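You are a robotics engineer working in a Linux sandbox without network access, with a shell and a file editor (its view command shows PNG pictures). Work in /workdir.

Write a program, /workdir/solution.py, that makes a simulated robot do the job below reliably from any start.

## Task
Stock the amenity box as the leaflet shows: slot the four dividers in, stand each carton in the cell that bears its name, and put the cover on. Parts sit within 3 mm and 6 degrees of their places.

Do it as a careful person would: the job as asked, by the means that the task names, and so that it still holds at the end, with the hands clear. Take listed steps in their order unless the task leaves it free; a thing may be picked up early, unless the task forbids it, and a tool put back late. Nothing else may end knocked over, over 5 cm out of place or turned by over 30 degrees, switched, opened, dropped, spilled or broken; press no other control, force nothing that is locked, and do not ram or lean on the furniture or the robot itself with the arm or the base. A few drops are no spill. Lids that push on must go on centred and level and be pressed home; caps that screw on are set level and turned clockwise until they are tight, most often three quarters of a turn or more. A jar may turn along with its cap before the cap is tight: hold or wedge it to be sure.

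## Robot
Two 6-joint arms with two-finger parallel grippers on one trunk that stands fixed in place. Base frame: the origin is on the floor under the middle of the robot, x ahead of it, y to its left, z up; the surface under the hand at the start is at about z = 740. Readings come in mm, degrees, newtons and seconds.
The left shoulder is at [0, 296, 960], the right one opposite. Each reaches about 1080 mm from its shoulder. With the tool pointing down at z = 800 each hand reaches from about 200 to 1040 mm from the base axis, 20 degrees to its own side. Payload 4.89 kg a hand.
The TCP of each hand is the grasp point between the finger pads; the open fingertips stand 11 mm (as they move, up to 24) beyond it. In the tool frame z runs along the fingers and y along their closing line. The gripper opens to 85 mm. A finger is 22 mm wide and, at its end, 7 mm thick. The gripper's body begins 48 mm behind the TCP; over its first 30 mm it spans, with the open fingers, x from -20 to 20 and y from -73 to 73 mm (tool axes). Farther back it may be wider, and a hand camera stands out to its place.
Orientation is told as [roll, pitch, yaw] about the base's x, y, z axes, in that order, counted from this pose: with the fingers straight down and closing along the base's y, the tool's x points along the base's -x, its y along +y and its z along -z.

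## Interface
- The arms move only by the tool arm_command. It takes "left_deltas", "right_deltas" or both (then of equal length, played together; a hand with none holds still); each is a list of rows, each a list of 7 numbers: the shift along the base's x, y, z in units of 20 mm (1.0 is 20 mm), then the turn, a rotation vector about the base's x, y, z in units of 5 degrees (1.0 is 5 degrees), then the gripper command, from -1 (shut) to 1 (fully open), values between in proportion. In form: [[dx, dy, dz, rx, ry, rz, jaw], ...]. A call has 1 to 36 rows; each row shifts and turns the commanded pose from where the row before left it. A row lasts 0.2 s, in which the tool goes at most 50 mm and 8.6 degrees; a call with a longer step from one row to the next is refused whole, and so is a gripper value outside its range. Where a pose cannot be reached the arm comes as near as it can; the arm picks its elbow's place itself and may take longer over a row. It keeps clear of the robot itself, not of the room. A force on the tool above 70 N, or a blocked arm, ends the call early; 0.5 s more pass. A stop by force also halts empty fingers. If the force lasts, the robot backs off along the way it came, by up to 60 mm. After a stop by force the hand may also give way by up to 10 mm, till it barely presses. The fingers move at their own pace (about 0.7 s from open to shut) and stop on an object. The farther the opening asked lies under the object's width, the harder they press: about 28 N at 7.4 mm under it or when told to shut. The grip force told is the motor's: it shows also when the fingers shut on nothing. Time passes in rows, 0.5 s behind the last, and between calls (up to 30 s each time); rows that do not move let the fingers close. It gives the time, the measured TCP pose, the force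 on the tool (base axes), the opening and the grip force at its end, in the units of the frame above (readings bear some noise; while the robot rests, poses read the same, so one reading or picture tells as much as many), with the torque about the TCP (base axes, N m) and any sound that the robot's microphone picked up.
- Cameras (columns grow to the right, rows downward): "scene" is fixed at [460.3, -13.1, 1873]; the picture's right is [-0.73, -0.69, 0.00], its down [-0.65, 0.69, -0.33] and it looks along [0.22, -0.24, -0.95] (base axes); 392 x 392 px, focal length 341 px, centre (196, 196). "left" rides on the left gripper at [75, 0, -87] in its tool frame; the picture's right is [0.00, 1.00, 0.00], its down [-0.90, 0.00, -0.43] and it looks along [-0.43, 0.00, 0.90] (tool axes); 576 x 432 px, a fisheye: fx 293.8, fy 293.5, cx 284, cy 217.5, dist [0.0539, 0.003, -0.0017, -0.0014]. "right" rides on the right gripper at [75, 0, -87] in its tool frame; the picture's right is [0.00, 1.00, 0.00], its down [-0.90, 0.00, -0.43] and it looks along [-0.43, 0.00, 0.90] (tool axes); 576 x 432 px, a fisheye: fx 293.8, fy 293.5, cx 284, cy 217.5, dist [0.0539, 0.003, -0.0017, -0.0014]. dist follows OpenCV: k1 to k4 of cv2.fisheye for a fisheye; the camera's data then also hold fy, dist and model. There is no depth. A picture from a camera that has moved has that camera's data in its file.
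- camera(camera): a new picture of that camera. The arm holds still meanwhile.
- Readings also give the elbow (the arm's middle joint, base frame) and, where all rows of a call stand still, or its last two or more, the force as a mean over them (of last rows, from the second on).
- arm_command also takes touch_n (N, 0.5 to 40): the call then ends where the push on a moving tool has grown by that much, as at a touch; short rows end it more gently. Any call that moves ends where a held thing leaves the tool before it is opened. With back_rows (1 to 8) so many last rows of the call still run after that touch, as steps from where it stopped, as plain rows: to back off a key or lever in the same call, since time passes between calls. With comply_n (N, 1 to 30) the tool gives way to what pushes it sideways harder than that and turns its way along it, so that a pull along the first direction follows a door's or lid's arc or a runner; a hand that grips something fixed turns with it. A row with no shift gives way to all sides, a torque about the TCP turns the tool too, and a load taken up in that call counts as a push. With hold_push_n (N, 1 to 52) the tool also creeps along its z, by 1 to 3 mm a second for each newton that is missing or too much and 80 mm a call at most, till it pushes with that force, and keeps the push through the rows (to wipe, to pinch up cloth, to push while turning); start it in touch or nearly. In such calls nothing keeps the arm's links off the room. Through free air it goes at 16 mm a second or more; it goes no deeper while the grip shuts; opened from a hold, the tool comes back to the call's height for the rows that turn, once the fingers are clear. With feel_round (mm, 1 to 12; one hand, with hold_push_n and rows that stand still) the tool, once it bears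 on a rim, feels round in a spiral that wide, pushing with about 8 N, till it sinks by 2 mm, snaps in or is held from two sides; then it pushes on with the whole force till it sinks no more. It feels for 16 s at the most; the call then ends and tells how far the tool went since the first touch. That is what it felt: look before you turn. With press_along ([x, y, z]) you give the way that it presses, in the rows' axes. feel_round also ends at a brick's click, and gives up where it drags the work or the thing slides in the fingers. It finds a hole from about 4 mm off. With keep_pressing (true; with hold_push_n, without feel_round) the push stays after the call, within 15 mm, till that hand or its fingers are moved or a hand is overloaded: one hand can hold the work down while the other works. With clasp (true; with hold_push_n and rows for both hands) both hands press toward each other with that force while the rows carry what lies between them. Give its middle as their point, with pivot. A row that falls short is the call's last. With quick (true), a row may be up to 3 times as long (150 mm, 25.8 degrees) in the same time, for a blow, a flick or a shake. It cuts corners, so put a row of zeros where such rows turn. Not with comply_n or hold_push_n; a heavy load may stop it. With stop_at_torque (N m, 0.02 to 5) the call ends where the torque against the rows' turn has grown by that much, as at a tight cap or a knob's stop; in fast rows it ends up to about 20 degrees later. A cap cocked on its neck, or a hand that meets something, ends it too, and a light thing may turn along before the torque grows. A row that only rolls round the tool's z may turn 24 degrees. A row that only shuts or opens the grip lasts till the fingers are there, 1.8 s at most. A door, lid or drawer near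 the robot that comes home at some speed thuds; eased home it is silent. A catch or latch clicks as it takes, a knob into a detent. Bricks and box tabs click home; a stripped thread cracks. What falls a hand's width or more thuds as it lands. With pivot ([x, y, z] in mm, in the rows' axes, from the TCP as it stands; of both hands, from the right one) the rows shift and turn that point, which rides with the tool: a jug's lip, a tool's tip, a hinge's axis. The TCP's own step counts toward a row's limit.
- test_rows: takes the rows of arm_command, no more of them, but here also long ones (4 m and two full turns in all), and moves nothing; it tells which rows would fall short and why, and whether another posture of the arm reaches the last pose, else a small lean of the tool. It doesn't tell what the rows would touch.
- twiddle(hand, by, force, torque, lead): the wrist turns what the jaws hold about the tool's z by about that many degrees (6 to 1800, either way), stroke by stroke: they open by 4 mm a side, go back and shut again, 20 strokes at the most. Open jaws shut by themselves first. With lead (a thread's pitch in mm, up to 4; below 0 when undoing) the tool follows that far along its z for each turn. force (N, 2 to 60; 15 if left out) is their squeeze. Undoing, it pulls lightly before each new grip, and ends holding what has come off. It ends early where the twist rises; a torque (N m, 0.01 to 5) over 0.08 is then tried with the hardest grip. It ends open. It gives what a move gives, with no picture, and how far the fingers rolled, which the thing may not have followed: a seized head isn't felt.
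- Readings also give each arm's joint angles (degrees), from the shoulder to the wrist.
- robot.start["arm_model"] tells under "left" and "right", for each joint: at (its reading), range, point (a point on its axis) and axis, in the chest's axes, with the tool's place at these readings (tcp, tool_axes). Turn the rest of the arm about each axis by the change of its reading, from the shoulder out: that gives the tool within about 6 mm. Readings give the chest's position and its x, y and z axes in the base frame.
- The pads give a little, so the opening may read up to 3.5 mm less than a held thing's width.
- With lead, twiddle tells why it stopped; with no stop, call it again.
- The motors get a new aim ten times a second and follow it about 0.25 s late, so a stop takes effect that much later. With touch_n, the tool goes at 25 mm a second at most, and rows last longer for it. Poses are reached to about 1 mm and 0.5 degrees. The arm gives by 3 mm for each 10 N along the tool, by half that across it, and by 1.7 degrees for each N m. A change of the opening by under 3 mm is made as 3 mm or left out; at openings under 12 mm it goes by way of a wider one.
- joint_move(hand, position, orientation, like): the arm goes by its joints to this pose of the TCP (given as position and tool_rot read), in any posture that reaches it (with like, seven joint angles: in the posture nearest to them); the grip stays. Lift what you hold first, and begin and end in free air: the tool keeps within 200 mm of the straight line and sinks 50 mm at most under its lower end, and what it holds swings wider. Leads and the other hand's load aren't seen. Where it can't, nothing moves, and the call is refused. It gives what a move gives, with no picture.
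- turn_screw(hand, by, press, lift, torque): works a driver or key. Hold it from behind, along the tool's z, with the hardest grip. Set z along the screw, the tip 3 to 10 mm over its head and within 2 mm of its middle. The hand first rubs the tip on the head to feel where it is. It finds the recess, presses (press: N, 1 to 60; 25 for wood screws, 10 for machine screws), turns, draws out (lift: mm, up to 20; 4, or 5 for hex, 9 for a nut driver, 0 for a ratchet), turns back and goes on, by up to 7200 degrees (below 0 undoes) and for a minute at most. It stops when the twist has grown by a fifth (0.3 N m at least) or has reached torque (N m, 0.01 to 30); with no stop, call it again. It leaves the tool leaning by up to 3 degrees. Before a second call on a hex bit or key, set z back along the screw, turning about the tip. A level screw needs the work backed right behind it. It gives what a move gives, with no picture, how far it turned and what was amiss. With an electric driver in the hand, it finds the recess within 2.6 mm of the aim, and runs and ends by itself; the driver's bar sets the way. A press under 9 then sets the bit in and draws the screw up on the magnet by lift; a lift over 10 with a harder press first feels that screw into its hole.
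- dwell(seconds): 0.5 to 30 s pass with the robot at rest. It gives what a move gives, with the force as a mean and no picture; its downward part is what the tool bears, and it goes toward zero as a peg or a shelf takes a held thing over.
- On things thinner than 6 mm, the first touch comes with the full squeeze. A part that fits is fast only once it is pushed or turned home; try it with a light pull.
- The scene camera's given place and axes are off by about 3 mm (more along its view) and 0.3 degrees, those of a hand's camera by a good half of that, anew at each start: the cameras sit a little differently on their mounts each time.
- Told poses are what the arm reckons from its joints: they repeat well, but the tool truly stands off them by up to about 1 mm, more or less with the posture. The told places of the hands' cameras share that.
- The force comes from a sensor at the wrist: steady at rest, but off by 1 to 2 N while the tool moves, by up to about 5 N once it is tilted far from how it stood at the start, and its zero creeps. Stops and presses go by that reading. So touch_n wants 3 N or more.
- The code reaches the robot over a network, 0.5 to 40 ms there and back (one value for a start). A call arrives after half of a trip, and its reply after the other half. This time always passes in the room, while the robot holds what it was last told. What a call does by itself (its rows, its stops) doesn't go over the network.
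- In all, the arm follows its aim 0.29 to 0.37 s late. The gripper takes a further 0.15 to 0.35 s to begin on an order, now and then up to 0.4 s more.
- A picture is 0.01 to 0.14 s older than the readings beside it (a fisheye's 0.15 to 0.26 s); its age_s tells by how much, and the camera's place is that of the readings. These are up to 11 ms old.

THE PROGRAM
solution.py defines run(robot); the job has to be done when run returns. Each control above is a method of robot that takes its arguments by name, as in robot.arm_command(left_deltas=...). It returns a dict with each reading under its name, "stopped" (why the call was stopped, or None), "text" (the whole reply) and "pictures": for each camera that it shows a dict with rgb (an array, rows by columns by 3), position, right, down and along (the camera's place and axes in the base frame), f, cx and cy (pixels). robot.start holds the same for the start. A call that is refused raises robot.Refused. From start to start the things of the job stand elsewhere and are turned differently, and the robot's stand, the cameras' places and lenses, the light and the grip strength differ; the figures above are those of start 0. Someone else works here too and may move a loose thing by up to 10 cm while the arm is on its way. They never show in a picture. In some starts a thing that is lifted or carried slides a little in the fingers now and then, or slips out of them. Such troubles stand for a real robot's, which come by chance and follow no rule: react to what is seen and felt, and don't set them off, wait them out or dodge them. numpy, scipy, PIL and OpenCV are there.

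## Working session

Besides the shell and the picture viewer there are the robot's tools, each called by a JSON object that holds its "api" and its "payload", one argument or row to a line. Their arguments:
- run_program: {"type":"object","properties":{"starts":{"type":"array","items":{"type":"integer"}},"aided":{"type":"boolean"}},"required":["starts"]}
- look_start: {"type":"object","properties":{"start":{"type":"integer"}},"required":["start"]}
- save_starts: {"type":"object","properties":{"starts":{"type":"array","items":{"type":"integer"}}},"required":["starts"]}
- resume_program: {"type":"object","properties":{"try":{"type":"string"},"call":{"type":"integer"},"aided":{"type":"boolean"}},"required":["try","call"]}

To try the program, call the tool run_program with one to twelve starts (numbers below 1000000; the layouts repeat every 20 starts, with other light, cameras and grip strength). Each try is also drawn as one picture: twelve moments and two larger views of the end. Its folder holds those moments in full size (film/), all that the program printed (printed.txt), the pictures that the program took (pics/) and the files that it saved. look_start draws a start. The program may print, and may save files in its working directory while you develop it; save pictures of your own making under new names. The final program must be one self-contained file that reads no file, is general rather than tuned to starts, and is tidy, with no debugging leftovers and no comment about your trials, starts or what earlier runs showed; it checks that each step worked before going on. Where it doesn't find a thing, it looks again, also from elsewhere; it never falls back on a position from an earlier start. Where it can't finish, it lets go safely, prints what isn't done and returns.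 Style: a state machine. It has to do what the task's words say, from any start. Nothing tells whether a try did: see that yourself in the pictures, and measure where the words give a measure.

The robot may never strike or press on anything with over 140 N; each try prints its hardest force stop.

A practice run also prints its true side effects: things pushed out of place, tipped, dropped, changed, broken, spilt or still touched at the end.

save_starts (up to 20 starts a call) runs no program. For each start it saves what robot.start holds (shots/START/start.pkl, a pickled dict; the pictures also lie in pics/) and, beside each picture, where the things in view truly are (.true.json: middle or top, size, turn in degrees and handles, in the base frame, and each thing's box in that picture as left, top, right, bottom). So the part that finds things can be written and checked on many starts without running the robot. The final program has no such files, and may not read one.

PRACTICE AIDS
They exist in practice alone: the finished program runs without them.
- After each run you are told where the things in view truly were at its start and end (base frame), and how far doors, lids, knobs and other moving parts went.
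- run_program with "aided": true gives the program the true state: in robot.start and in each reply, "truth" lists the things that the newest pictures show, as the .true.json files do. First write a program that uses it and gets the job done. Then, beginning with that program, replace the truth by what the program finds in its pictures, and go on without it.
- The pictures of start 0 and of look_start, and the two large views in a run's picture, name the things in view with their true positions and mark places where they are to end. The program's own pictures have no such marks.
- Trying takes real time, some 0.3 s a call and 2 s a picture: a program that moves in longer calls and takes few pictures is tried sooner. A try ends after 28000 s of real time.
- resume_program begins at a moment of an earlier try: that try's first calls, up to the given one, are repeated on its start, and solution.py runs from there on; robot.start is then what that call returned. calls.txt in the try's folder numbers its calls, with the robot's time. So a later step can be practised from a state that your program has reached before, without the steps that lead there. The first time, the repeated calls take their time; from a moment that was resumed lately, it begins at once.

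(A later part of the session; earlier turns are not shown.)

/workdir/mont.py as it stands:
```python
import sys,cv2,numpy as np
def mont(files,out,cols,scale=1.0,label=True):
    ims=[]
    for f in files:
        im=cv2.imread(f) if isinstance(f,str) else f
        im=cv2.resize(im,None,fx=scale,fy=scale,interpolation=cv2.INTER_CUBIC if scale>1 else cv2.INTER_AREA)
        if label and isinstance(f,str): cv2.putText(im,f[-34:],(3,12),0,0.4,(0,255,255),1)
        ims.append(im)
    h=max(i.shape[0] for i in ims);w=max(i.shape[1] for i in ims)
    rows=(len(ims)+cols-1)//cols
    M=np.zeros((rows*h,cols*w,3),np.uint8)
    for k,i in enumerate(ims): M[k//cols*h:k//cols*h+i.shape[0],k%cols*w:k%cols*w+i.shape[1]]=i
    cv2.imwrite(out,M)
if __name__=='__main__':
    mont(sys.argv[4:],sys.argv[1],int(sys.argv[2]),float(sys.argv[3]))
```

```bash
cd /workdir && ls && cat src/a_kit.py src/b_shapes.py
```

```text
build.sh
cam.py
core.py
data.py
gm.py
mont.py
pics
runs
shots
solution.py
src
start0
summ.py
t_seek.py
v
x1.py
x2.py
x3.py
x4.py
x5.py
xlib.py
"""Stock the amenity box: four dividers, nine cartons and the cover, in the leaflet's order.

Lengths are in mm and angles in degrees; poses are 4 x 4 matrices in the base frame.
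A hand's frame lies at its TCP, with z up from the fingertips, y along the closing line
and the camera on the -x side. A part's frame lies in the middle of its underside.
"""
import itertools

import cv2
import numpy as np
from scipy.spatial.transform import Rotation

# ---------------------------------------------------------------- the kit

TABLE_Z = 740.0
BASE_SIZE = (335.0, 137.0, 7.5)
WALL_OUTER = (321.0, 123.0)
WALL_INNER = (305.0, 107.0)
FLOOR = BASE_SIZE[2]
RIM = 29.5
ROW_PITCH = 37.3
END_COLUMN = 121.0
GROOVE_X = 86.5
GROOVE_Y = ROW_PITCH / 2
NOTCH_WIDTH = 7.0
LONG_DIVIDER = (311.0, 5.0, 22.0)
SHORT_DIVIDER = (113.0, 5.0, 22.0)
LONG_CARTON = (160.0, 22.0, 34.0)
SHORT_CARTON = (55.0, 22.0, 34.0)
LONG_LABEL = (152.0, 20.0)
SHORT_LABEL = (52.0, 20.0)
COVER_SIZE = (335.0, 137.0, 40.0)
KNOB_SIZE = (22.0, 22.0, 22.0)
STAND_SIZE = (90.0, 160.0, 13.0)
STAND_SEAT = 5.0
STAND_SLOTS = ((21.0, LONG_DIVIDER), (63.0, LONG_DIVIDER),
               (-63.0, SHORT_DIVIDER), (-21.0, SHORT_DIVIDER))
LEAFLET_WIDTH = 420.0
LEAFLET_HEIGHT = 268.0
LEAFLET_LEAN = 0.55

# name, colour of carton and label, column and row of the cell
CELLS = (("shoe sponge", "black", -1, 1), ("cotton buds", "pink", -1, 0),
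         ("shower cap", "blue", -1, -1), ("comb", "white", 0, 1),
         ("dental kit", "green", 0, 0), ("dental kit", "green", 0, -1),
         ("hand cream", "red", 1, 1), ("ear plugs", "purple", 1, 0),
         ("sewing kit", "yellow", 1, -1))

# hue (direction of log R/G, log B/G against the grey table): middle, half span, least strength
HUES = {"wood": (-58, 17, 0.24), "yellow": (-82, 8, 0.40), "red": (-6, 15, 0.36),
        "pink": (17, 17, 0.20), "purple": (63, 22, 0.18), "blue": (133, 28, 0.20),
        "green": (-146, 28, 0.18)}

CAMERA_PLACE = np.array([-75.0, 0.0, 87.5])
CAMERA_AXES = np.array([[0.0, 1.0, 0.0], [0.9028, 0.0, 0.4301], [0.4301, 0.0, -0.9028]])
FULL_OPENING = 85.2


# ---------------------------------------------------------------- geometry

def pose(x=0.0, y=0.0, z=0.0, yaw=0.0, pitch=0.0, roll=0.0):
    matrix = np.eye(4)
    matrix[:3, :3] = Rotation.from_euler("xyz", [roll, pitch, yaw], degrees=True).as_matrix()
    matrix[:3, 3] = x, y, z
    return matrix


def inverse(matrix):
    return np.linalg.inv(matrix)


def transform(matrix, points):
    return np.asarray(points, float) @ matrix[:3, :3].T + matrix[:3, 3]


def raised(matrix, height):
    return pose(z=height) @ matrix


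def at_height(matrix, z):
    return raised(matrix, z - matrix[2, 3])


def yaw_of(matrix):
    return float(np.degrees(np.arctan2(-matrix[0, 1], matrix[1, 1])))


def wrap(angle, period=360.0):
    return (angle + period / 2) % period - period / 2


def difference(goal, now):
    """The shift and the rotation vector (base axes) that take one pose to another."""
    turn = Rotation.from_matrix(goal[:3, :3] @ now[:3, :3].T).as_rotvec(degrees=True)
    return np.r_[goal[:3, 3] - now[:3, 3], turn]


def step_pose(step):
    """The pose that a shift and a rotation vector stand for."""
    matrix = pose(*step[:3])
    matrix[:3, :3] = Rotation.from_rotvec(step[3:], degrees=True).as_matrix()
    return matrix


def step_of(matrix):
    return difference(matrix, np.eye(4))


def ramp(value, low, high):
    return np.clip((value - low) / (high - low), 0.0, 1.0)


def block(size, x=0.0, y=0.0, z=0.0):
    """The low and the high corner of a cuboid that stands on the given point."""
    half = np.array([size[0] / 2, size[1] / 2, 0.0])
    foot = np.array([x, y, z])
    return np.array([foot - half, foot + half + [0.0, 0.0, size[2]]])


def corners(cuboid):
    return np.array(list(itertools.product(*cuboid.T)))


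def lattice(xs, ys):
    return [(x, y) for x in xs for y in ys]


def tip_reach(width):
    """How far the fingertips stand beyond the TCP at an opening."""
    return float(np.interp(width, [0, 21, 32, 43, 64, 85], [24, 24, 23.3, 22.1, 17.9, 11]))


def gripper_pieces(width):
    """Convex pieces (corner points, hand frame) that cover fingers, links and palm."""
    half, tip = width / 2, -tip_reach(width)
    finger = ((half, tip), (half + 8, tip), (half + 14, tip + 17), (half + 17, tip + 40),
              (half, tip + 40))
    links = ((half + 2, tip + 41), (half + 27, tip + 41), (9, 64), (9, 75), (74, 75), (74, 50))
    pieces = [corners(block((40, 80, 40), z=60))]
    for side in (-1, 1):
        for profile, depth in ((finger, 11.5), (links, 16.0)):
            pieces.append(np.array([(x, side * y, z) for x in (-depth, depth)
                                    for y, z in profile]))
    return pieces


# ---------------------------------------------------------------- shapes

class Shape:
    """What a thing looks like: solid blocks, sampled edges, and a sketch for the search."""

    def __init__(self, size):
        self.size = np.array(size)
        self.blocks = []
        self.sketch = []
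        self.points = np.zeros((0, 3))
        self.along = np.zeros((0, 3))
        self.faces = np.zeros((0, 2, 3))
        self.colours = np.zeros(0, dtype="U8")
        self.flat = np.zeros(0, dtype=bool)

    def add_edge(self, start, end, face, other_face, colour, flat=False):
        """An edge between two faces; of a flat patch, the other face points out of it."""
        start, end = np.array(start, float), np.array(end, float)
        length = np.linalg.norm(end - start)
        count = max(5, int(length / 2.5))
        margin = min(1.5, length / 4) / length
        shares = np.linspace(margin, 1 - margin, count)[:, None]
        self.points = np.r_[self.points, start + shares * (end - start)]
        self.along = np.r_[self.along, np.tile((end - start) / length, (count, 1))]
        self.faces = np.r_[self.faces, np.tile([face, other_face], (count, 1, 1))]
        self.colours = np.r_[self.colours, [colour] * count]
        self.flat = np.r_[self.flat, [flat] * count]

    def add_patch(self, cuboid, colour):
        """The outline of a cuboid's top, as a flat patch."""
        for axis, side in itertools.product((0, 1), (0, 1)):
            ends = cuboid.copy()
            ends[:, 2], ends[:, axis] = cuboid[1, 2], cuboid[side, axis]
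            self.add_edge(*ends, (0, 0, 1), np.eye(3)[axis] * (2 * side - 1), colour, flat=True)

    def add_outline(self, cuboid, colour):
        """The twelve edges of a cuboid."""
        for first, second in ((2, 0), (2, 1), (1, 0)):
            for one, two in itertools.product((0, 1), (0, 1)):
                ends = cuboid.copy()
                ends[:, first], ends[:, second] = cuboid[one, first], cuboid[two, second]
                self.add_edge(*ends, np.eye(3)[first] * (2 * one - 1),
                              np.eye(3)[second] * (2 * two - 1), colour)


def slab_sketch(size, colour, margin=7.0):
    """A cuboid from above: the colour on its top, and not around it."""
    length, width = size[0] / 2, size[1] / 2
    xs = np.linspace(-length + 4, length - 4, max(3, int(length / 12) + 2))
    ys = np.linspace(-width + 4, width - 4, max(3, int(width / 12) + 2))
    return [(colour, size[2], 1.0, lattice(xs, ys)),
            (colour, size[2], -0.6, lattice(xs, (-width - margin, width + margin))),
            (colour, size[2], -0.4, lattice((-length - margin, length + margin), ys))]


def carton_shape(size, colour):
    shape = Shape(size)
    shape.blocks = [block(size)]
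    shape.add_outline(block(size), colour)
    shape.sketch = slab_sketch(size, colour)
    return shape


def divider_shape(size):
    shape = Shape(size)
    shape.blocks = [block(size)]
    half = size[0] / 2
    cuts = [-half, half]
    if size == LONG_DIVIDER:
        near, far = GROOVE_X - NOTCH_WIDTH / 2, GROOVE_X + NOTCH_WIDTH / 2
        cuts = [-half, -far, -near, near, far, half]
    for start, end in zip(cuts[::2], cuts[1::2]):
        shape.add_patch(block((end - start, size[1], size[2]), x=(start + end) / 2), "lit")
    return shape


def box_shape():
    shape = Shape((*BASE_SIZE[:2], RIM))
    height, wall = RIM - FLOOR, (WALL_OUTER[0] - WALL_INNER[0]) / 2
    shape.blocks = [block(BASE_SIZE)]
    for side in (-1, 1):
        shape.blocks += [
            block((WALL_OUTER[0], wall, height), y=side * (WALL_INNER[1] + wall) / 2, z=FLOOR),
            block((wall, WALL_OUTER[1], height), x=side * (WALL_INNER[0] + wall) / 2, z=FLOOR)]
    shape.add_outline(block(BASE_SIZE), "wood")
    shape.add_outline(block((*WALL_OUTER, height), z=FLOOR), "wood")
    for _, colour, column, row in CELLS:
        label = SHORT_LABEL if column else LONG_LABEL
        shape.add_patch(block((*label, 0.0), column * END_COLUMN, row * ROW_PITCH, FLOOR), colour)
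    return shape


def box_sketch(stocked):
    """The box from above, with cartons in the cells whose numbers are given."""
    rim = (lattice(np.linspace(-150, 150, 9), (-57, 57)) + lattice((-156, 156), (-35, 0, 35)))
    around = (lattice(np.linspace(-150, 150, 7), (-82, 82)) + lattice((-182, 182), (-35, 0, 35)))
    sketch = [("wood", RIM, 0.4, rim), ("wood", FLOOR, -0.3, around)]
    for number, (_, colour, column, row) in enumerate(CELLS):
        xs = column * END_COLUMN + np.array((-15, 0, 15) if column else (-65, -45, 45, 65))
        height = FLOOR + (SHORT_CARTON[2] if number in stocked else 0.0)
        sketch.append((colour, height, 0.6 / len(CELLS),
                       lattice(xs, row * ROW_PITCH + np.array((-5, 5)))))
    return sketch


def cover_shape():
    shape = Shape(COVER_SIZE)
    shape.blocks = [block(COVER_SIZE), block(KNOB_SIZE, z=COVER_SIZE[2])]
    shape.add_outline(block(COVER_SIZE), "wood")
    shape.sketch = slab_sketch(COVER_SIZE, "wood", margin=9.0)
    shape.sketch[0] = ("wood", COVER_SIZE[2], 1.0,
                       lattice(np.linspace(-162, 162, 10), np.linspace(-63, 63, 7)))
    return shape


def stand_shape():
    shape = Shape(STAND_SIZE)
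    shape.blocks = [block(STAND_SIZE)]
    shape.add_outline(block(STAND_SIZE), "wood")
    return shape


def stand_sketch(slots):
    """The stand from above, with dividers in the slots whose numbers are given."""
    top = STAND_SEAT + LONG_DIVIDER[2]
    sketch = [("wood", STAND_SIZE[2], 0.6, lattice((-39, 0, 39), np.linspace(-74, 74, 7))),
              ("wood", STAND_SIZE[2], -0.5, lattice((-30, 0, 30), (-92, 92))),
              ("wood", STAND_SIZE[2], -0.5, lattice((-54, 54), (-42, 0, 42)))]
    xs = np.r_[np.linspace(-150, -65, 5), np.linspace(65, 150, 5)]
    ys = [y for number, (y, size) in enumerate(STAND_SLOTS)
          if number in slots and size == LONG_DIVIDER]
    sketch.append(("wood", top - 5, 0.4, lattice(xs, ys)) if ys
                  else ("wood", STAND_SIZE[2], 0.4, lattice((-39, 39), (-74, -42, 0, 42, 74))))
    return sketch


def leaflet_shape():
    """The leaflet's frame lies in the middle of its lower edge; it leans back along +x."""
    shape = Shape((LEAFLET_HEIGHT * LEAFLET_LEAN, LEAFLET_WIDTH, LEAFLET_HEIGHT))
    half = LEAFLET_WIDTH / 2
    for z in np.arange(0.0, LEAFLET_HEIGHT, 30.0):
        front = z * LEAFLET_LEAN
        shape.blocks.append(np.array([[front, -half, z], [210.0, half, z + 30.0]]))
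    ys = np.linspace(-half + 6, half - 6, 12)
    shape.sketch = [("paper", 9.0, 0.4, lattice([6.0], ys)),
                    ("paper", 3.0, -0.5, lattice([-9.0], ys))]
    for z in (30.0, 70.0, 110.0):
        x = [z * LEAFLET_LEAN]
        shape.sketch += [("paper", z, 0.2, lattice(x, (-half + 5, -70, 70, half - 5))),
                         ("paper", z, -0.17, lattice(x, (-half - 12, half + 12)))]
    return shape


class Thing:
    """A thing of the job and where it was last seen (None while it is not known)."""

    def __init__(self, name, shape, colour="wood"):
        self.name, self.shape, self.colour = name, shape, colour
        self.pose = None
```

```bash
cd /workdir && cat src/c_see.py && cat t_seek.py data.py cam.py build.sh
```

```text
# ---------------------------------------------------------------- pictures

def sample(image, pixels):
    """Values of an image at (column, row) places of any array shape."""
    flat = pixels.reshape(-1, 2).astype(np.float32)
    padded = np.resize(flat, (-(-len(flat) // 512), 512, 2))
    values = cv2.remap(image, padded, None, cv2.INTER_LINEAR, borderMode=cv2.BORDER_CONSTANT)
    values = values.reshape(-1, *image.shape[2:])[:len(flat)]
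    return values.reshape(pixels.shape[:-1] + image.shape[2:])


def hidden(eye, points, things):
    """Which of the points lie behind a block of these things, seen from the eye."""
    result = np.zeros(len(points), dtype=bool)
    for shape, where in things:
        local = inverse(where)
        start, way = transform(local, eye), transform(local, points) - transform(local, eye)
        way = np.where(np.abs(way) < 1e-9, 1e-9, way)
        for low, high in shape.blocks:
            first, second = (low + 0.3 - start) / way, (high - 0.3 - start) / way
            enter, leave = np.minimum(first, second).max(1), np.maximum(first, second).min(1)
            result |= (enter < leave) & (enter < 1.0) & (leave > 0.0)
    return result


class View:
    """A hand camera's picture, with its lens and its colours set against the grey table."""

    def __init__(self, picture, width, grey=None):
        self.eye = np.array(picture["position"], float)
        self.axes = np.array([picture["right"], picture["down"], picture["along"]], float)
        self.focal = np.array([picture["f"], picture.get("fy", picture["f"])])
        self.centre = np.array([picture["cx"], picture["cy"]])
        self.dist = picture.get("dist", np.zeros(4))
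        self.hand = np.eye(4)
        self.hand[:3, :3] = Rotation.from_matrix(self.axes.T @ CAMERA_AXES).as_matrix()
        self.hand[:3, 3] = self.eye - self.hand[:3, :3] @ CAMERA_PLACE
        self.image = cv2.GaussianBlur(picture["rgb"].astype(np.float32), (0, 0), 0.7)
        self.free = self._free_pixels(width)
        logs = np.log(self.image + 4.0)
        self.grey = self._table_grey(logs, grey)
        logs -= self.grey
        self.level = logs[..., 1]
        self.tint = logs[..., 0] - self.level, logs[..., 2] - self.level
        self._evidence = {}

    def project(self, points):
        local = (np.asarray(points, float) - self.eye) @ self.axes.T
        radius = np.hypot(local[..., 0], local[..., 1]) + 1e-9
        angle = np.minimum(np.arctan2(radius, local[..., 2]), 1.6)
        bent = angle * np.polyval(np.r_[self.dist[::-1], 1.0], angle * angle)
        return self.centre + self.focal * local[..., :2] * (bent / radius)[..., None]

    def _free_pixels(self, width):
        """1 where the picture shows the room, 0 where it shows the gripper or the lens's rim."""
        rows, columns = self.image.shape[:2]
        free = np.zeros((rows, columns), np.uint8)
        cv2.circle(free, tuple(int(c) for c in self.centre), int(1.12 * self.focal[0]), 1, -1)
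        free[:3], free[-3:], free[:, :3], free[:, -3:] = 0, 0, 0, 0
        for piece in gripper_pieces(width):
            outline = self.project(transform(self.hand, piece))
            cv2.fillConvexPoly(free, cv2.convexHull(np.round(outline).astype(np.int32)), 0)
        free[int(self.centre[1] + 0.6 * self.focal[1]):] = 0
        return free.astype(np.float32)

    def _table_grey(self, logs, earlier):
        """The table's log colour; the camera's earlier value serves where little of it shows."""
        xs, ys = np.meshgrid(np.arange(450.0, 1000.0, 5.0), np.arange(-600.0, 600.0, 5.0))
        pixels = self.project(np.stack([xs, ys, np.full_like(xs, TABLE_Z)], -1)).reshape(-1, 2)
        values = sample(logs, pixels)[sample(self.free, pixels) > 0.99]
        cast = np.zeros(3) if earlier is None else earlier - earlier[1]
        tints = values - values[:, 1:2] - cast
        values = values[np.abs(tints).max(1, initial=0.0) < (0.3 if earlier is None else 0.12)]
        if len(values) >= 200:
            return np.median(values, axis=0)
        return np.median(logs.reshape(-1, 3), axis=0) if earlier is None else earlier

    def evidence(self, colour):
        """How well each pixel agrees with a colour, from 0 to 1."""
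        if colour not in self._evidence:
            self._evidence[colour] = self._weigh(colour).astype(np.float32)
        return self._evidence[colour]

    def _weigh(self, colour):
        strength = np.hypot(*self.tint)
        if colour == "lit":
            return 2.5 * (self.level + self.tint[0]) + 0.6 * self.evidence("wood")
        if colour == "paper":
            return cv2.dilate(ramp(strength, 0.25, 0.15) * ramp(self.level, 0.05, 0.25),
                              np.ones((3, 3)))
        if colour == "white":
            return ramp(strength, 0.28, 0.16) * ramp(self.level, 0.08, 0.36)
        if colour == "black":
            return ramp(strength, 0.28, 0.16) * ramp(self.level, -0.3, -0.62)
        if colour == "table":
            return ramp(strength, 0.16, 0.09) * ramp(np.abs(self.level + 0.15), 0.62, 0.45)
        middle, span, least = HUES[colour]
        off = np.abs(wrap(np.degrees(np.arctan2(self.tint[1], self.tint[0])) - middle))
        return ramp(off, span + 3.0, span - 3.0) * ramp(strength, 0.6 * least, 1.3 * least)


def top_view(views, colour, z, xs, ys, screens):
    """The evidence for a colour on a level plane, blended from the views that see each spot."""
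    grid = np.stack([*np.meshgrid(xs, ys, indexing="ij"), np.full((len(xs), len(ys)), z)], -1)
    total, weights = np.zeros(grid.shape[:2]), np.full(grid.shape[:2], 1e-9)
    for view in views:
        pixels = view.project(grid)
        free = view.free.copy()
        for shape, where in screens:
            points = np.concatenate([corners(cuboid) for cuboid in shape.blocks])
            outline = np.round(view.project(transform(where, points))).astype(np.int32)
            cv2.fillConvexPoly(free, cv2.convexHull(outline), 0.0)
        weight = sample(free, pixels) * (300.0 / np.linalg.norm(grid - view.eye, axis=-1)) ** 4
        total += weight * sample(view.evidence(colour), pixels)
        weights += weight
    return (total / weights).astype(np.float32)


def scan(views, sketch, area, cell, yaws, screens, barred):
    """Try a sketch at every place of a grid and every yaw; gives the best score and pose."""
    pad = int(max(np.hypot(*point) for *_, points in sketch for point in points) / cell) + 2
    xs, ys = (low + cell * np.arange(-pad, int((high - low) / cell) + 1 + pad)
              for low, high in area)
    maps = {key: top_view(views, *key, xs, ys, screens) for key in {part[:2] for part in sketch}}
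    xs, ys = xs[pad:-pad], ys[pad:-pad]
    penalty = np.zeros((len(xs), len(ys)), np.float32)
    for spot, radius in barred:
        penalty[np.hypot(xs[:, None] - spot[0], ys[None, :] - spot[1]) < radius] = -2.0
    best = (-np.inf, None)
    for yaw in yaws:
        turn, score = pose(yaw=yaw)[:2, :2], penalty.copy()
        for colour, z, weight, points in sketch:
            part = np.zeros_like(score)
            for i, j in np.round(np.array(points) @ turn.T / cell).astype(int) + pad:
                part += maps[colour, z][i:i + len(xs), j:j + len(ys)]
            score += part * (weight / len(points))
        i, j = np.unravel_index(score.argmax(), score.shape)
        if score[i, j] > best[0]:
            best = (float(score[i, j]), pose(xs[i], ys[j], TABLE_Z, yaw))
    return best


def around(where, radius):
    return [(middle - radius, middle + radius) for middle in where[:2, 3]]


def seek(views, sketch, area, yaws, screens=(), barred=(), lift=0.0):
    """The score (1 at best) and the pose of a sketch's best match within an area."""
    sketch = [(colour, TABLE_Z + lift + z, weight, points) for colour, z, weight, points in sketch]
    _, rough = scan(views, sketch, area, 4.0, yaws, screens, barred)
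    yaws = yaw_of(rough) + np.arange(-6.0, 6.1, 1.0)
    score, found = scan(views, sketch, around(rough, 8.0), 1.0, yaws, screens, barred)
    return score, raised(found, lift)


class Fit:
    """A fitted pose, the share of the edges in view that bear it out, and its spread."""

    def __init__(self, where, support=0.0, count=0, spread=np.full(6, np.inf)):
        self.pose, self.support, self.count, self.spread = where, support, count, spread


def edges_in_view(view, shape, where, others):
    """The shape's edge points that the view shows, with their outward normals in the picture."""
    points, turn = transform(where, shape.points), where[:3, :3]
    faces = shape.faces @ turn.T
    sight = view.eye - points
    facing = np.einsum("nij,nj->ni", faces, sight / np.linalg.norm(sight, axis=1)[:, None])
    crease = (facing > 0).all(1) & ~shape.flat
    upper = faces[:, 0, 2] >= faces[:, 1, 2]
    first = shape.flat | np.where(crease, upper, facing[:, 0] > 0)
    outward = np.where(first[:, None], faces[:, 1], faces[:, 0])
    seen = np.where(shape.flat, facing[:, 0] > 0, (facing > 0).any(1))
    seen &= ~crease | ((facing.min(1) > 0.12) & (faces[:, :, 2].max(1) > 0.7))
    pixels = view.project(points)
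    tangent = view.project(points + shape.along @ turn.T) - pixels
    normal = tangent[:, ::-1] * [1, -1] / (np.linalg.norm(tangent, axis=1)[:, None] + 1e-9)
    normal *= np.sign(np.sum(normal * (view.project(points + outward) - pixels), 1))[:, None]
    for offset in (-2.5, 2.5):
        seen &= sample(view.free, pixels + offset * normal) > 0.99
    seen[seen] = ~hidden(view.eye, points[seen], [(shape, where), *others])
    for offset in (-1.2, 1.2):
        seen[seen] = ~hidden(view.eye, (points + offset * outward)[seen], others)
    colours = np.where(crease, "lit", shape.colours)
    return shape.points[seen], pixels[seen], normal[seen], colours[seen]


def match_edges(view, pixels, normals, colours, reach):
    """The strongest step out of each point's colour along its normal: offset and strength."""
    offsets = np.arange(-reach - 2.5, reach + 2.51, 0.5)
    lines = pixels[:, None] + offsets[None, :, None] * normals[:, None]
    profile = sample(view.image, lines) / np.exp(view.grey[1])
    contrast = np.linalg.norm(profile[:, 6:-4] - profile[:, 4:-6], axis=-1)
    drop = np.zeros_like(contrast)
    for colour in set(colours):
        evidence = sample(view.evidence(colour), lines[colours == colour])
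        drop[colours == colour] = evidence[:, :-10] - evidence[:, 10:]
    offsets = offsets[5:-5]
    peak = np.zeros(contrast.shape, dtype=bool)
    peak[:, 1:-1] = (contrast[:, 1:-1] >= contrast[:, :-2]) & (contrast[:, 1:-1] > contrast[:, 2:])
    merit = np.sqrt(contrast) * ramp(drop, 0.05, 0.5) * peak * (sample(view.free, lines[:, 5:-5]) > 0.99)
    best = np.clip((merit * (1 - 0.4 * (offsets / reach) ** 2)).argmax(1), 1, len(offsets) - 2)
    rows = np.arange(len(best))
    before, middle, after = (contrast[rows, best + k] for k in (-1, 0, 1))
    fine = np.clip(0.25 * (before - after) / np.minimum(before - 2 * middle + after, -1e-6), -0.3, 0.3)
    return offsets[best] + fine, ramp(merit[rows, best], 0.08, 0.3)


def fit_edges(views, shape, guess, leeway, others=(), reaches=(8, 5, 3, 2, 2)):
    """Fit a shape's edges to the views; leeway is how far each of the six axes may be off."""
    where, stiffness = guess, np.diag(1.0 / np.square(leeway))
    result = Fit(guess)
    for reach in reaches:
        misses, slopes, weights = [], [], []
        for view in views:
            points, pixels, normals, colours = edges_in_view(view, shape, where, others)
            if len(points) < 5:
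                continue
            miss, weight = match_edges(view, pixels, normals, colours, reach)
            moved = [view.project(transform(where @ step_pose(0.01 * axis), points))
                     for axis in np.eye(6)]
            slopes.append(np.sum((np.array(moved) - pixels) * normals, -1).T / 0.01)
            misses.append(miss)
            weights.append(weight)
        if not misses:
            return Fit(guess)
        misses, slopes, weights = map(np.concatenate, (misses, slopes, weights))
        drift, step = step_of(inverse(guess) @ where), np.zeros(6)
        for scale in np.geomspace(reach, max(0.5, reach / 6), 6):
            trust = weights / (1 + ((misses - slopes @ step) / scale) ** 2) ** 2
            normal = slopes.T @ (trust[:, None] * slopes) + stiffness
            step = np.linalg.solve(normal, slopes.T @ (trust * misses) - stiffness @ drift)
        where = where @ step_pose(step)
        agree = (np.abs(misses - slopes @ step) < 1.0) & (weights > 0.2)
        result = Fit(where, float(agree.mean()), int(agree.sum()),
                     np.sqrt(np.diag(np.linalg.inv(normal))))
    return result


from data import *
import core as S, time, sys
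AREA=[(280,1120),(-720,720)]
def mkview(f,w=85.2,grey=None):
    c=load(f); 
    if 'dist' in c: c['dist']=np.array(c['dist'])
    return S.View(c,w,grey)
if __name__=='__main__':
  for d,fs,tr in sets():
    if 'runs' not in d: continue
    t0=time.time()
    V=[mkview(f) for f in fs[2:]]
    out=[]
    def rep(name,sc,P,off=0,per=180):
        c=[t for t in tr if t['name'].startswith(name)]
        if not c: out.append(f'{name[:4]} {sc:.2f} ({P[0,3]:.0f},{P[1,3]:.0f},{S.yaw_of(P):.0f})');return
        t=min(c,key=lambda t:np.hypot(*(P[:2,3]-t['centre'][:2])))
        out.append(f"{name[:4]} {sc:.2f} {np.hypot(*(P[:2,3]-t['centre'][:2])):.0f}/{S.wrap(S.yaw_of(P)-t['yaw']-off,per):.0f}")
    ls=S.leaflet_shape();sc,L=S.seek(V,ls.sketch,[(600,1100),(-400,400)],np.arange(-40,41,4));rep('Leaf',sc,L)
    scr=[(ls,L)]
    sc,B=S.seek(V,S.box_sketch(()),AREA,np.arange(0,360,5),scr);rep('amenity',sc,B,per=360)
    cs=S.cover_shape();sc,C=S.seek(V,cs.sketch,AREA,np.arange(0,180,4),scr,[(B[:2,3],100)]);rep('bamboo',sc,C)
    scr+=[(S.box_shape(),B),(cs,C)]
    sc,P=S.seek(V,S.stand_sketch(range(4)),AREA,np.arange(0,360,4),scr);rep('divider',sc,P,90,360)
    bar=[]
    for name,col,c,r in S.CELLS:
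        sh=S.carton_shape(S.SHORT_CARTON if c else S.LONG_CARTON,col)
        sc,P=S.seek(V,sh.sketch,AREA,np.arange(0,180,6),scr,bar);rep(name,sc,P)
        sc2,_=S.seek(V,sh.sketch,AREA,np.arange(0,180,6),scr,bar+[(P[:2,3],30)]+[(S.transform(P,[x,0,0])[:2],25) for x in (-80,-40,40,80) if not c]); out[-1]+=f'[{sc2:.2f}]'
        bar+=[(S.transform(P,[x,0,0])[:2],25) for x in ((0,) if c else (-80,-40,0,40,80))]
    print(d[-3:],' | '.join(out),round(time.time()-t0))
import glob,json,os,pickle,numpy as np
from cam import *
def sets():
    for d in sorted(glob.glob('runs/*/truth.json')):
        d=os.path.dirname(d)
        tr={}
        for t in json.load(open(d+'/truth.json')): tr[(t['name'],round(t['centre'][0]/8),round(t['centre'][1]/8))]=t
        yield d,[f for f in sorted(glob.glob(d+'/pics/*.png')) if 'scene' not in f],list(tr.values())
    for d in sorted(glob.glob('shots/*'),key=lambda s:int(s[6:])):
        tr={}
        for f in glob.glob(d+'/pics/*.true.json'):
            for t in json.load(open(f))['things']: tr[(t['name'],tuple(t['centre']))]=t
        yield d,[d+'/pics/000_left.png',d+'/pics/000_right.png'],list(tr.values())
import numpy as np, cv2, json
def load(path):
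    d=json.load(open(path[:-4]+'.json')); d['rgb']=cv2.imread(path)[:,:,::-1].copy(); return d
def project(c,P):
    P=np.asarray(P,float); d=P-np.array(c['position'])
    x=d@np.array(c['right']);y=d@np.array(c['down']);z=d@np.array(c['along'])
    if 'dist' in c:
        r=np.hypot(x,y)+1e-9; th=np.arctan2(r,z); k=c['dist']; t2=th*th
        td=th*(1+t2*(k[0]+t2*(k[1]+t2*(k[2]+t2*k[3]))))
        return np.stack([c['cx']+c['f']*td*x/r,c['cy']+c['fy']*td*y/r],-1)
    return np.stack([c['cx']+c['f']*x/z,c['cy']+c['f']*y/z],-1)
def rect(c,cx,cy,yaw,z,xr,yr,res):
    u=np.arange(xr[0],xr[1],res);v=np.arange(yr[1],yr[0],-res)
    U,V=np.meshgrid(u,v);a=np.radians(yaw)
    P=np.stack([cx+U*np.cos(a)-V*np.sin(a),cy+U*np.sin(a)+V*np.cos(a),np.full_like(U,z)],-1)
    px=project(c,P).astype(np.float32)
    return cv2.remap(c['rgb'],px[...,0],px[...,1],cv2.INTER_CUBIC)
def grid(im,xr,yr,res,step=10):
    im=im.copy()
    for x in range(int(np.ceil(xr[0]/step))*step,int(xr[1]),step):
        X=int(round((x-xr[0])/res)); im[:8,X]=(0,255,255); im[-8:,X]=(0,255,255); cv2.putText(im,str(x),(X-10,20),0,0.35,(0,255,255),1)
        for y in range(int(np.ceil(yr[0]/step))*step,int(yr[1]),step):
            Y=int(round((yr[1]-y)/res)); im[max(Y-1,0):Y+1,max(X-1,0):X+1]=(0,255,255)
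    for y in range(int(np.ceil(yr[0]/step))*step,int(yr[1]),step):
        Y=int(round((yr[1]-y)/res)); cv2.putText(im,str(y),(2,Y+4),0,0.35,(0,255,255),1)
    return im
cat src/[a-m]_*.py > core.py
```

```bash
cd /workdir && ls runs runs/002_start0/pics runs/005_start20/pics | grep -v json | tr '\n' ' '; cat xlib.py; cat runs/007_start100/truth.json | head -c 2500; ls runs/002_start0 runs/005_start20
```

```text
runs: 002_start0 003_start0 005_start20 006_start21 007_start100 007_start101 007_start102 007_start103 007_start104 007_start105 007_start106 007_start107 007_start108 007_start109  runs/002_start0/pics: 000_left.png 000_right.png 000_scene.png 004_right.png 006_right.png 008_right.png 011_right.png 013_right.png 017_right.png 019_right.png 021_right.png 023_right.png 026_right.png 028_right.png 030_right.png 033_right.png 035_right.png 038_right.png 041_left.png 043_left.png 046_left.png 048_left.png 050_left.png 053_left.png  runs/005_start20/pics: 000_left.png 000_right.png 000_scene.png 088_left.png 090_left.png 093_left.png 095_left.png 097_left.png 100_left.png 102_left.png 106_left.png 108_right.png 110_right.png 116_right.png 123_right.png 125_right.png 128_right.png 133_right.png import numpy as np, cv2, pickle
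from scipy.spatial.transform import Rotation as Rot
R0=np.diag([-1.,1.,-1.])
def rpy(r,p,y): return Rot.from_euler('xyz',[r,p,y],degrees=True)
class Hand:
    def __init__(s,robot,name):
        s.r=robot;s.n=name;s.last=robot.start;s.jaw=1.0
        s.sync(robot.start)
    def sync(s,o):
        s.last=o
        s.p=np.array(o[s.n+'_position'],float);s.R=rpy(*o[s.n+'_tool_rot'])
    def rows(s,p,R,jaw=None,step=40,astep=8,nmin=1):
        if jaw is not None: s.jaw=jaw
        d=np.array(p,float)-s.p; rv=(R*s.R.inv()).as_rotvec(degrees=True)
        n=int(max(nmin,np.ceil(np.linalg.norm(d)/step),np.ceil(np.linalg.norm(rv)/astep)))
        return [list(d/n/20)+list(rv/n/5)+[s.jaw] for _ in range(n)]
    def go(s,p,R=None,jaw=None,step=40,astep=8,nmin=1,**kw):
        R=s.R if R is None else R
        rows=s.rows(p,R,jaw,step,astep,nmin)
        for i in range(0,len(rows),36):
            o=s.r.arm_command(**{s.n+'_deltas':rows[i:i+36]},**kw)
            if o['stopped']: break
        s.sync(o)
        print(s.n,'go',np.round(p,1),np.round(R.as_euler('xyz',degrees=True),1),'->',o[s.n+'_position'],o[s.n+'_tool_rot'],'F',o[s.n+'_wrist_force'],'w',o[s.n+'_width'],o[s.n+'_gripper_force'],'t',o['t'],o['stopped'],list(o.get('pictures',{}).keys()))
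        return o
    def pic(s):
        return s.r.camera(camera=s.n)
[{"name": "amenity box", "centre": [786.0, -70.0, 755.0], "size": [335.0, 137.0, 30.0], "yaw": -89.0, "tilt": 0, "foot_top_z": [740.0, 769.0]}, {"name": "long divider", "centre": [727.0, 268.0, 756.0], "size": [311.0, 5.0, 22.0], "yaw": -15.0, "tilt": 0, "foot_top_z": [745.0, 767.0]}, {"name": "short divider", "centre": [706.0, 187.0, 756.0], "size": [113.0, 5.0, 22.0], "yaw": -15.0, "tilt": 0, "foot_top_z": [745.0, 767.0]}, {"name": "long divider", "centre": [716.0, 228.0, 756.0], "size": [311.0, 5.0, 22.0], "yaw": -15.0, "tilt": 0, "foot_top_z": [745.0, 767.0]}, {"name": "short divider", "centre": [695.0, 146.0, 756.0], "size": [113.0, 5.0, 22.0], "yaw": -15.0, "tilt": 0, "foot_top_z": [745.0, 767.0]}, {"name": "shower cap carton", "centre": [928.0, -334.0, 757.0], "size": [55.0, 22.0, 34.0], "yaw": 20.0, "tilt": 0, "foot_top_z": [740.0, 774.0]}, {"name": "cotton buds carton", "centre": [552.0, -454.0, 757.0], "size": [55.0, 22.0, 34.0], "yaw": 68.0, "tilt": 0, "foot_top_z": [740.0, 774.0]}, {"name": "shoe sponge carton", "centre": [782.0, -510.0, 757.0], "size": [55.0, 22.0, 34.0], "yaw": -4.0, "tilt": 0, "foot_top_z": [740.0, 774.0]}, {"name": "dental kit carton", "centre": [742.0, -368.0, 757.0], "size": [160.0, 22.0, 34.0], "yaw": -83.0, "tilt": 0, "foot_top_z": [740.0, 774.0]}, {"name": "dental kit carton", "centre": [965.0, -454.0, 757.0], "size": [160.0, 22.0, 34.0], "yaw": -178.0, "tilt": 0, "foot_top_z": [740.0, 774.0]}, {"name": "comb carton", "centre": [829.0, -368.0, 757.0], "size": [160.0, 22.0, 34.0], "yaw": -99.0, "tilt": 0, "foot_top_z": [740.0, 774.0]}, {"name": "sewing kit carton", "centre": [591.0, -376.0, 757.0], "size": [55.0, 22.0, 34.0], "yaw": -24.0, "tilt": 0, "foot_top_z":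 [740.0, 774.0]}, {"name": "ear plugs carton", "centre": [709.0, -538.0, 757.0], "size": [55.0, 22.0, 34.0], "yaw": -93.0, "tilt": 0, "foot_top_z": [740.0, 774.0]}, {"name": "hand cream carton", "centre": [675.0, -391.0, 757.0], "size": [55.0, 22.0, 34.0], "yaw": 45.0, "tilt": 0, "foot_top_z": [740.0, 774.0]}, {"name": "bamboo cover", "centre": [603.0, -120.0, 771.0], "size": [335.0, 137.0, 62.0], "yaw": 85.0, "tilt": 0, "foot_top_z": [740.0, 802.0]}, {"name": "divider stand", "centre": [711.0, 207.0, 746.0], "size": [160.0, 90.0, 13.0], "yaw": -105.0, "tilt": 0, "foot_top_z": [740.0, 753.0]}]runs/002_start0:
calls.txt
film
film.png
pics
printed.txt
solution.py

runs/005_start20:
calls.txt
film
film.png
pics
printed.txt
solution.py
```

View /workdir/start0/pics/000_scene.png

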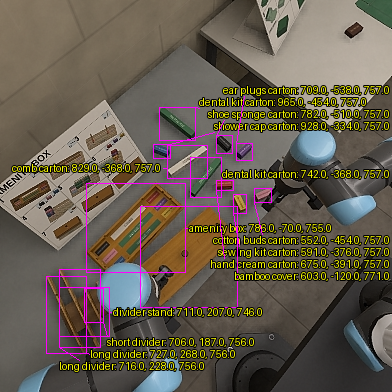

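```bash
cd /workdir && P=runs/005_start20/pics; Q=runs/002_start0/pics; python3 mont.py v/m.png 3 0.9 $Q/021_right.png $Q/033_right.png $Q/046_left.png $P/090_left.png $P/095_left.png $P/100_left.png $P/106_left.png $P/110_right.png $P/128_right.png
```

```text
(no output)
```

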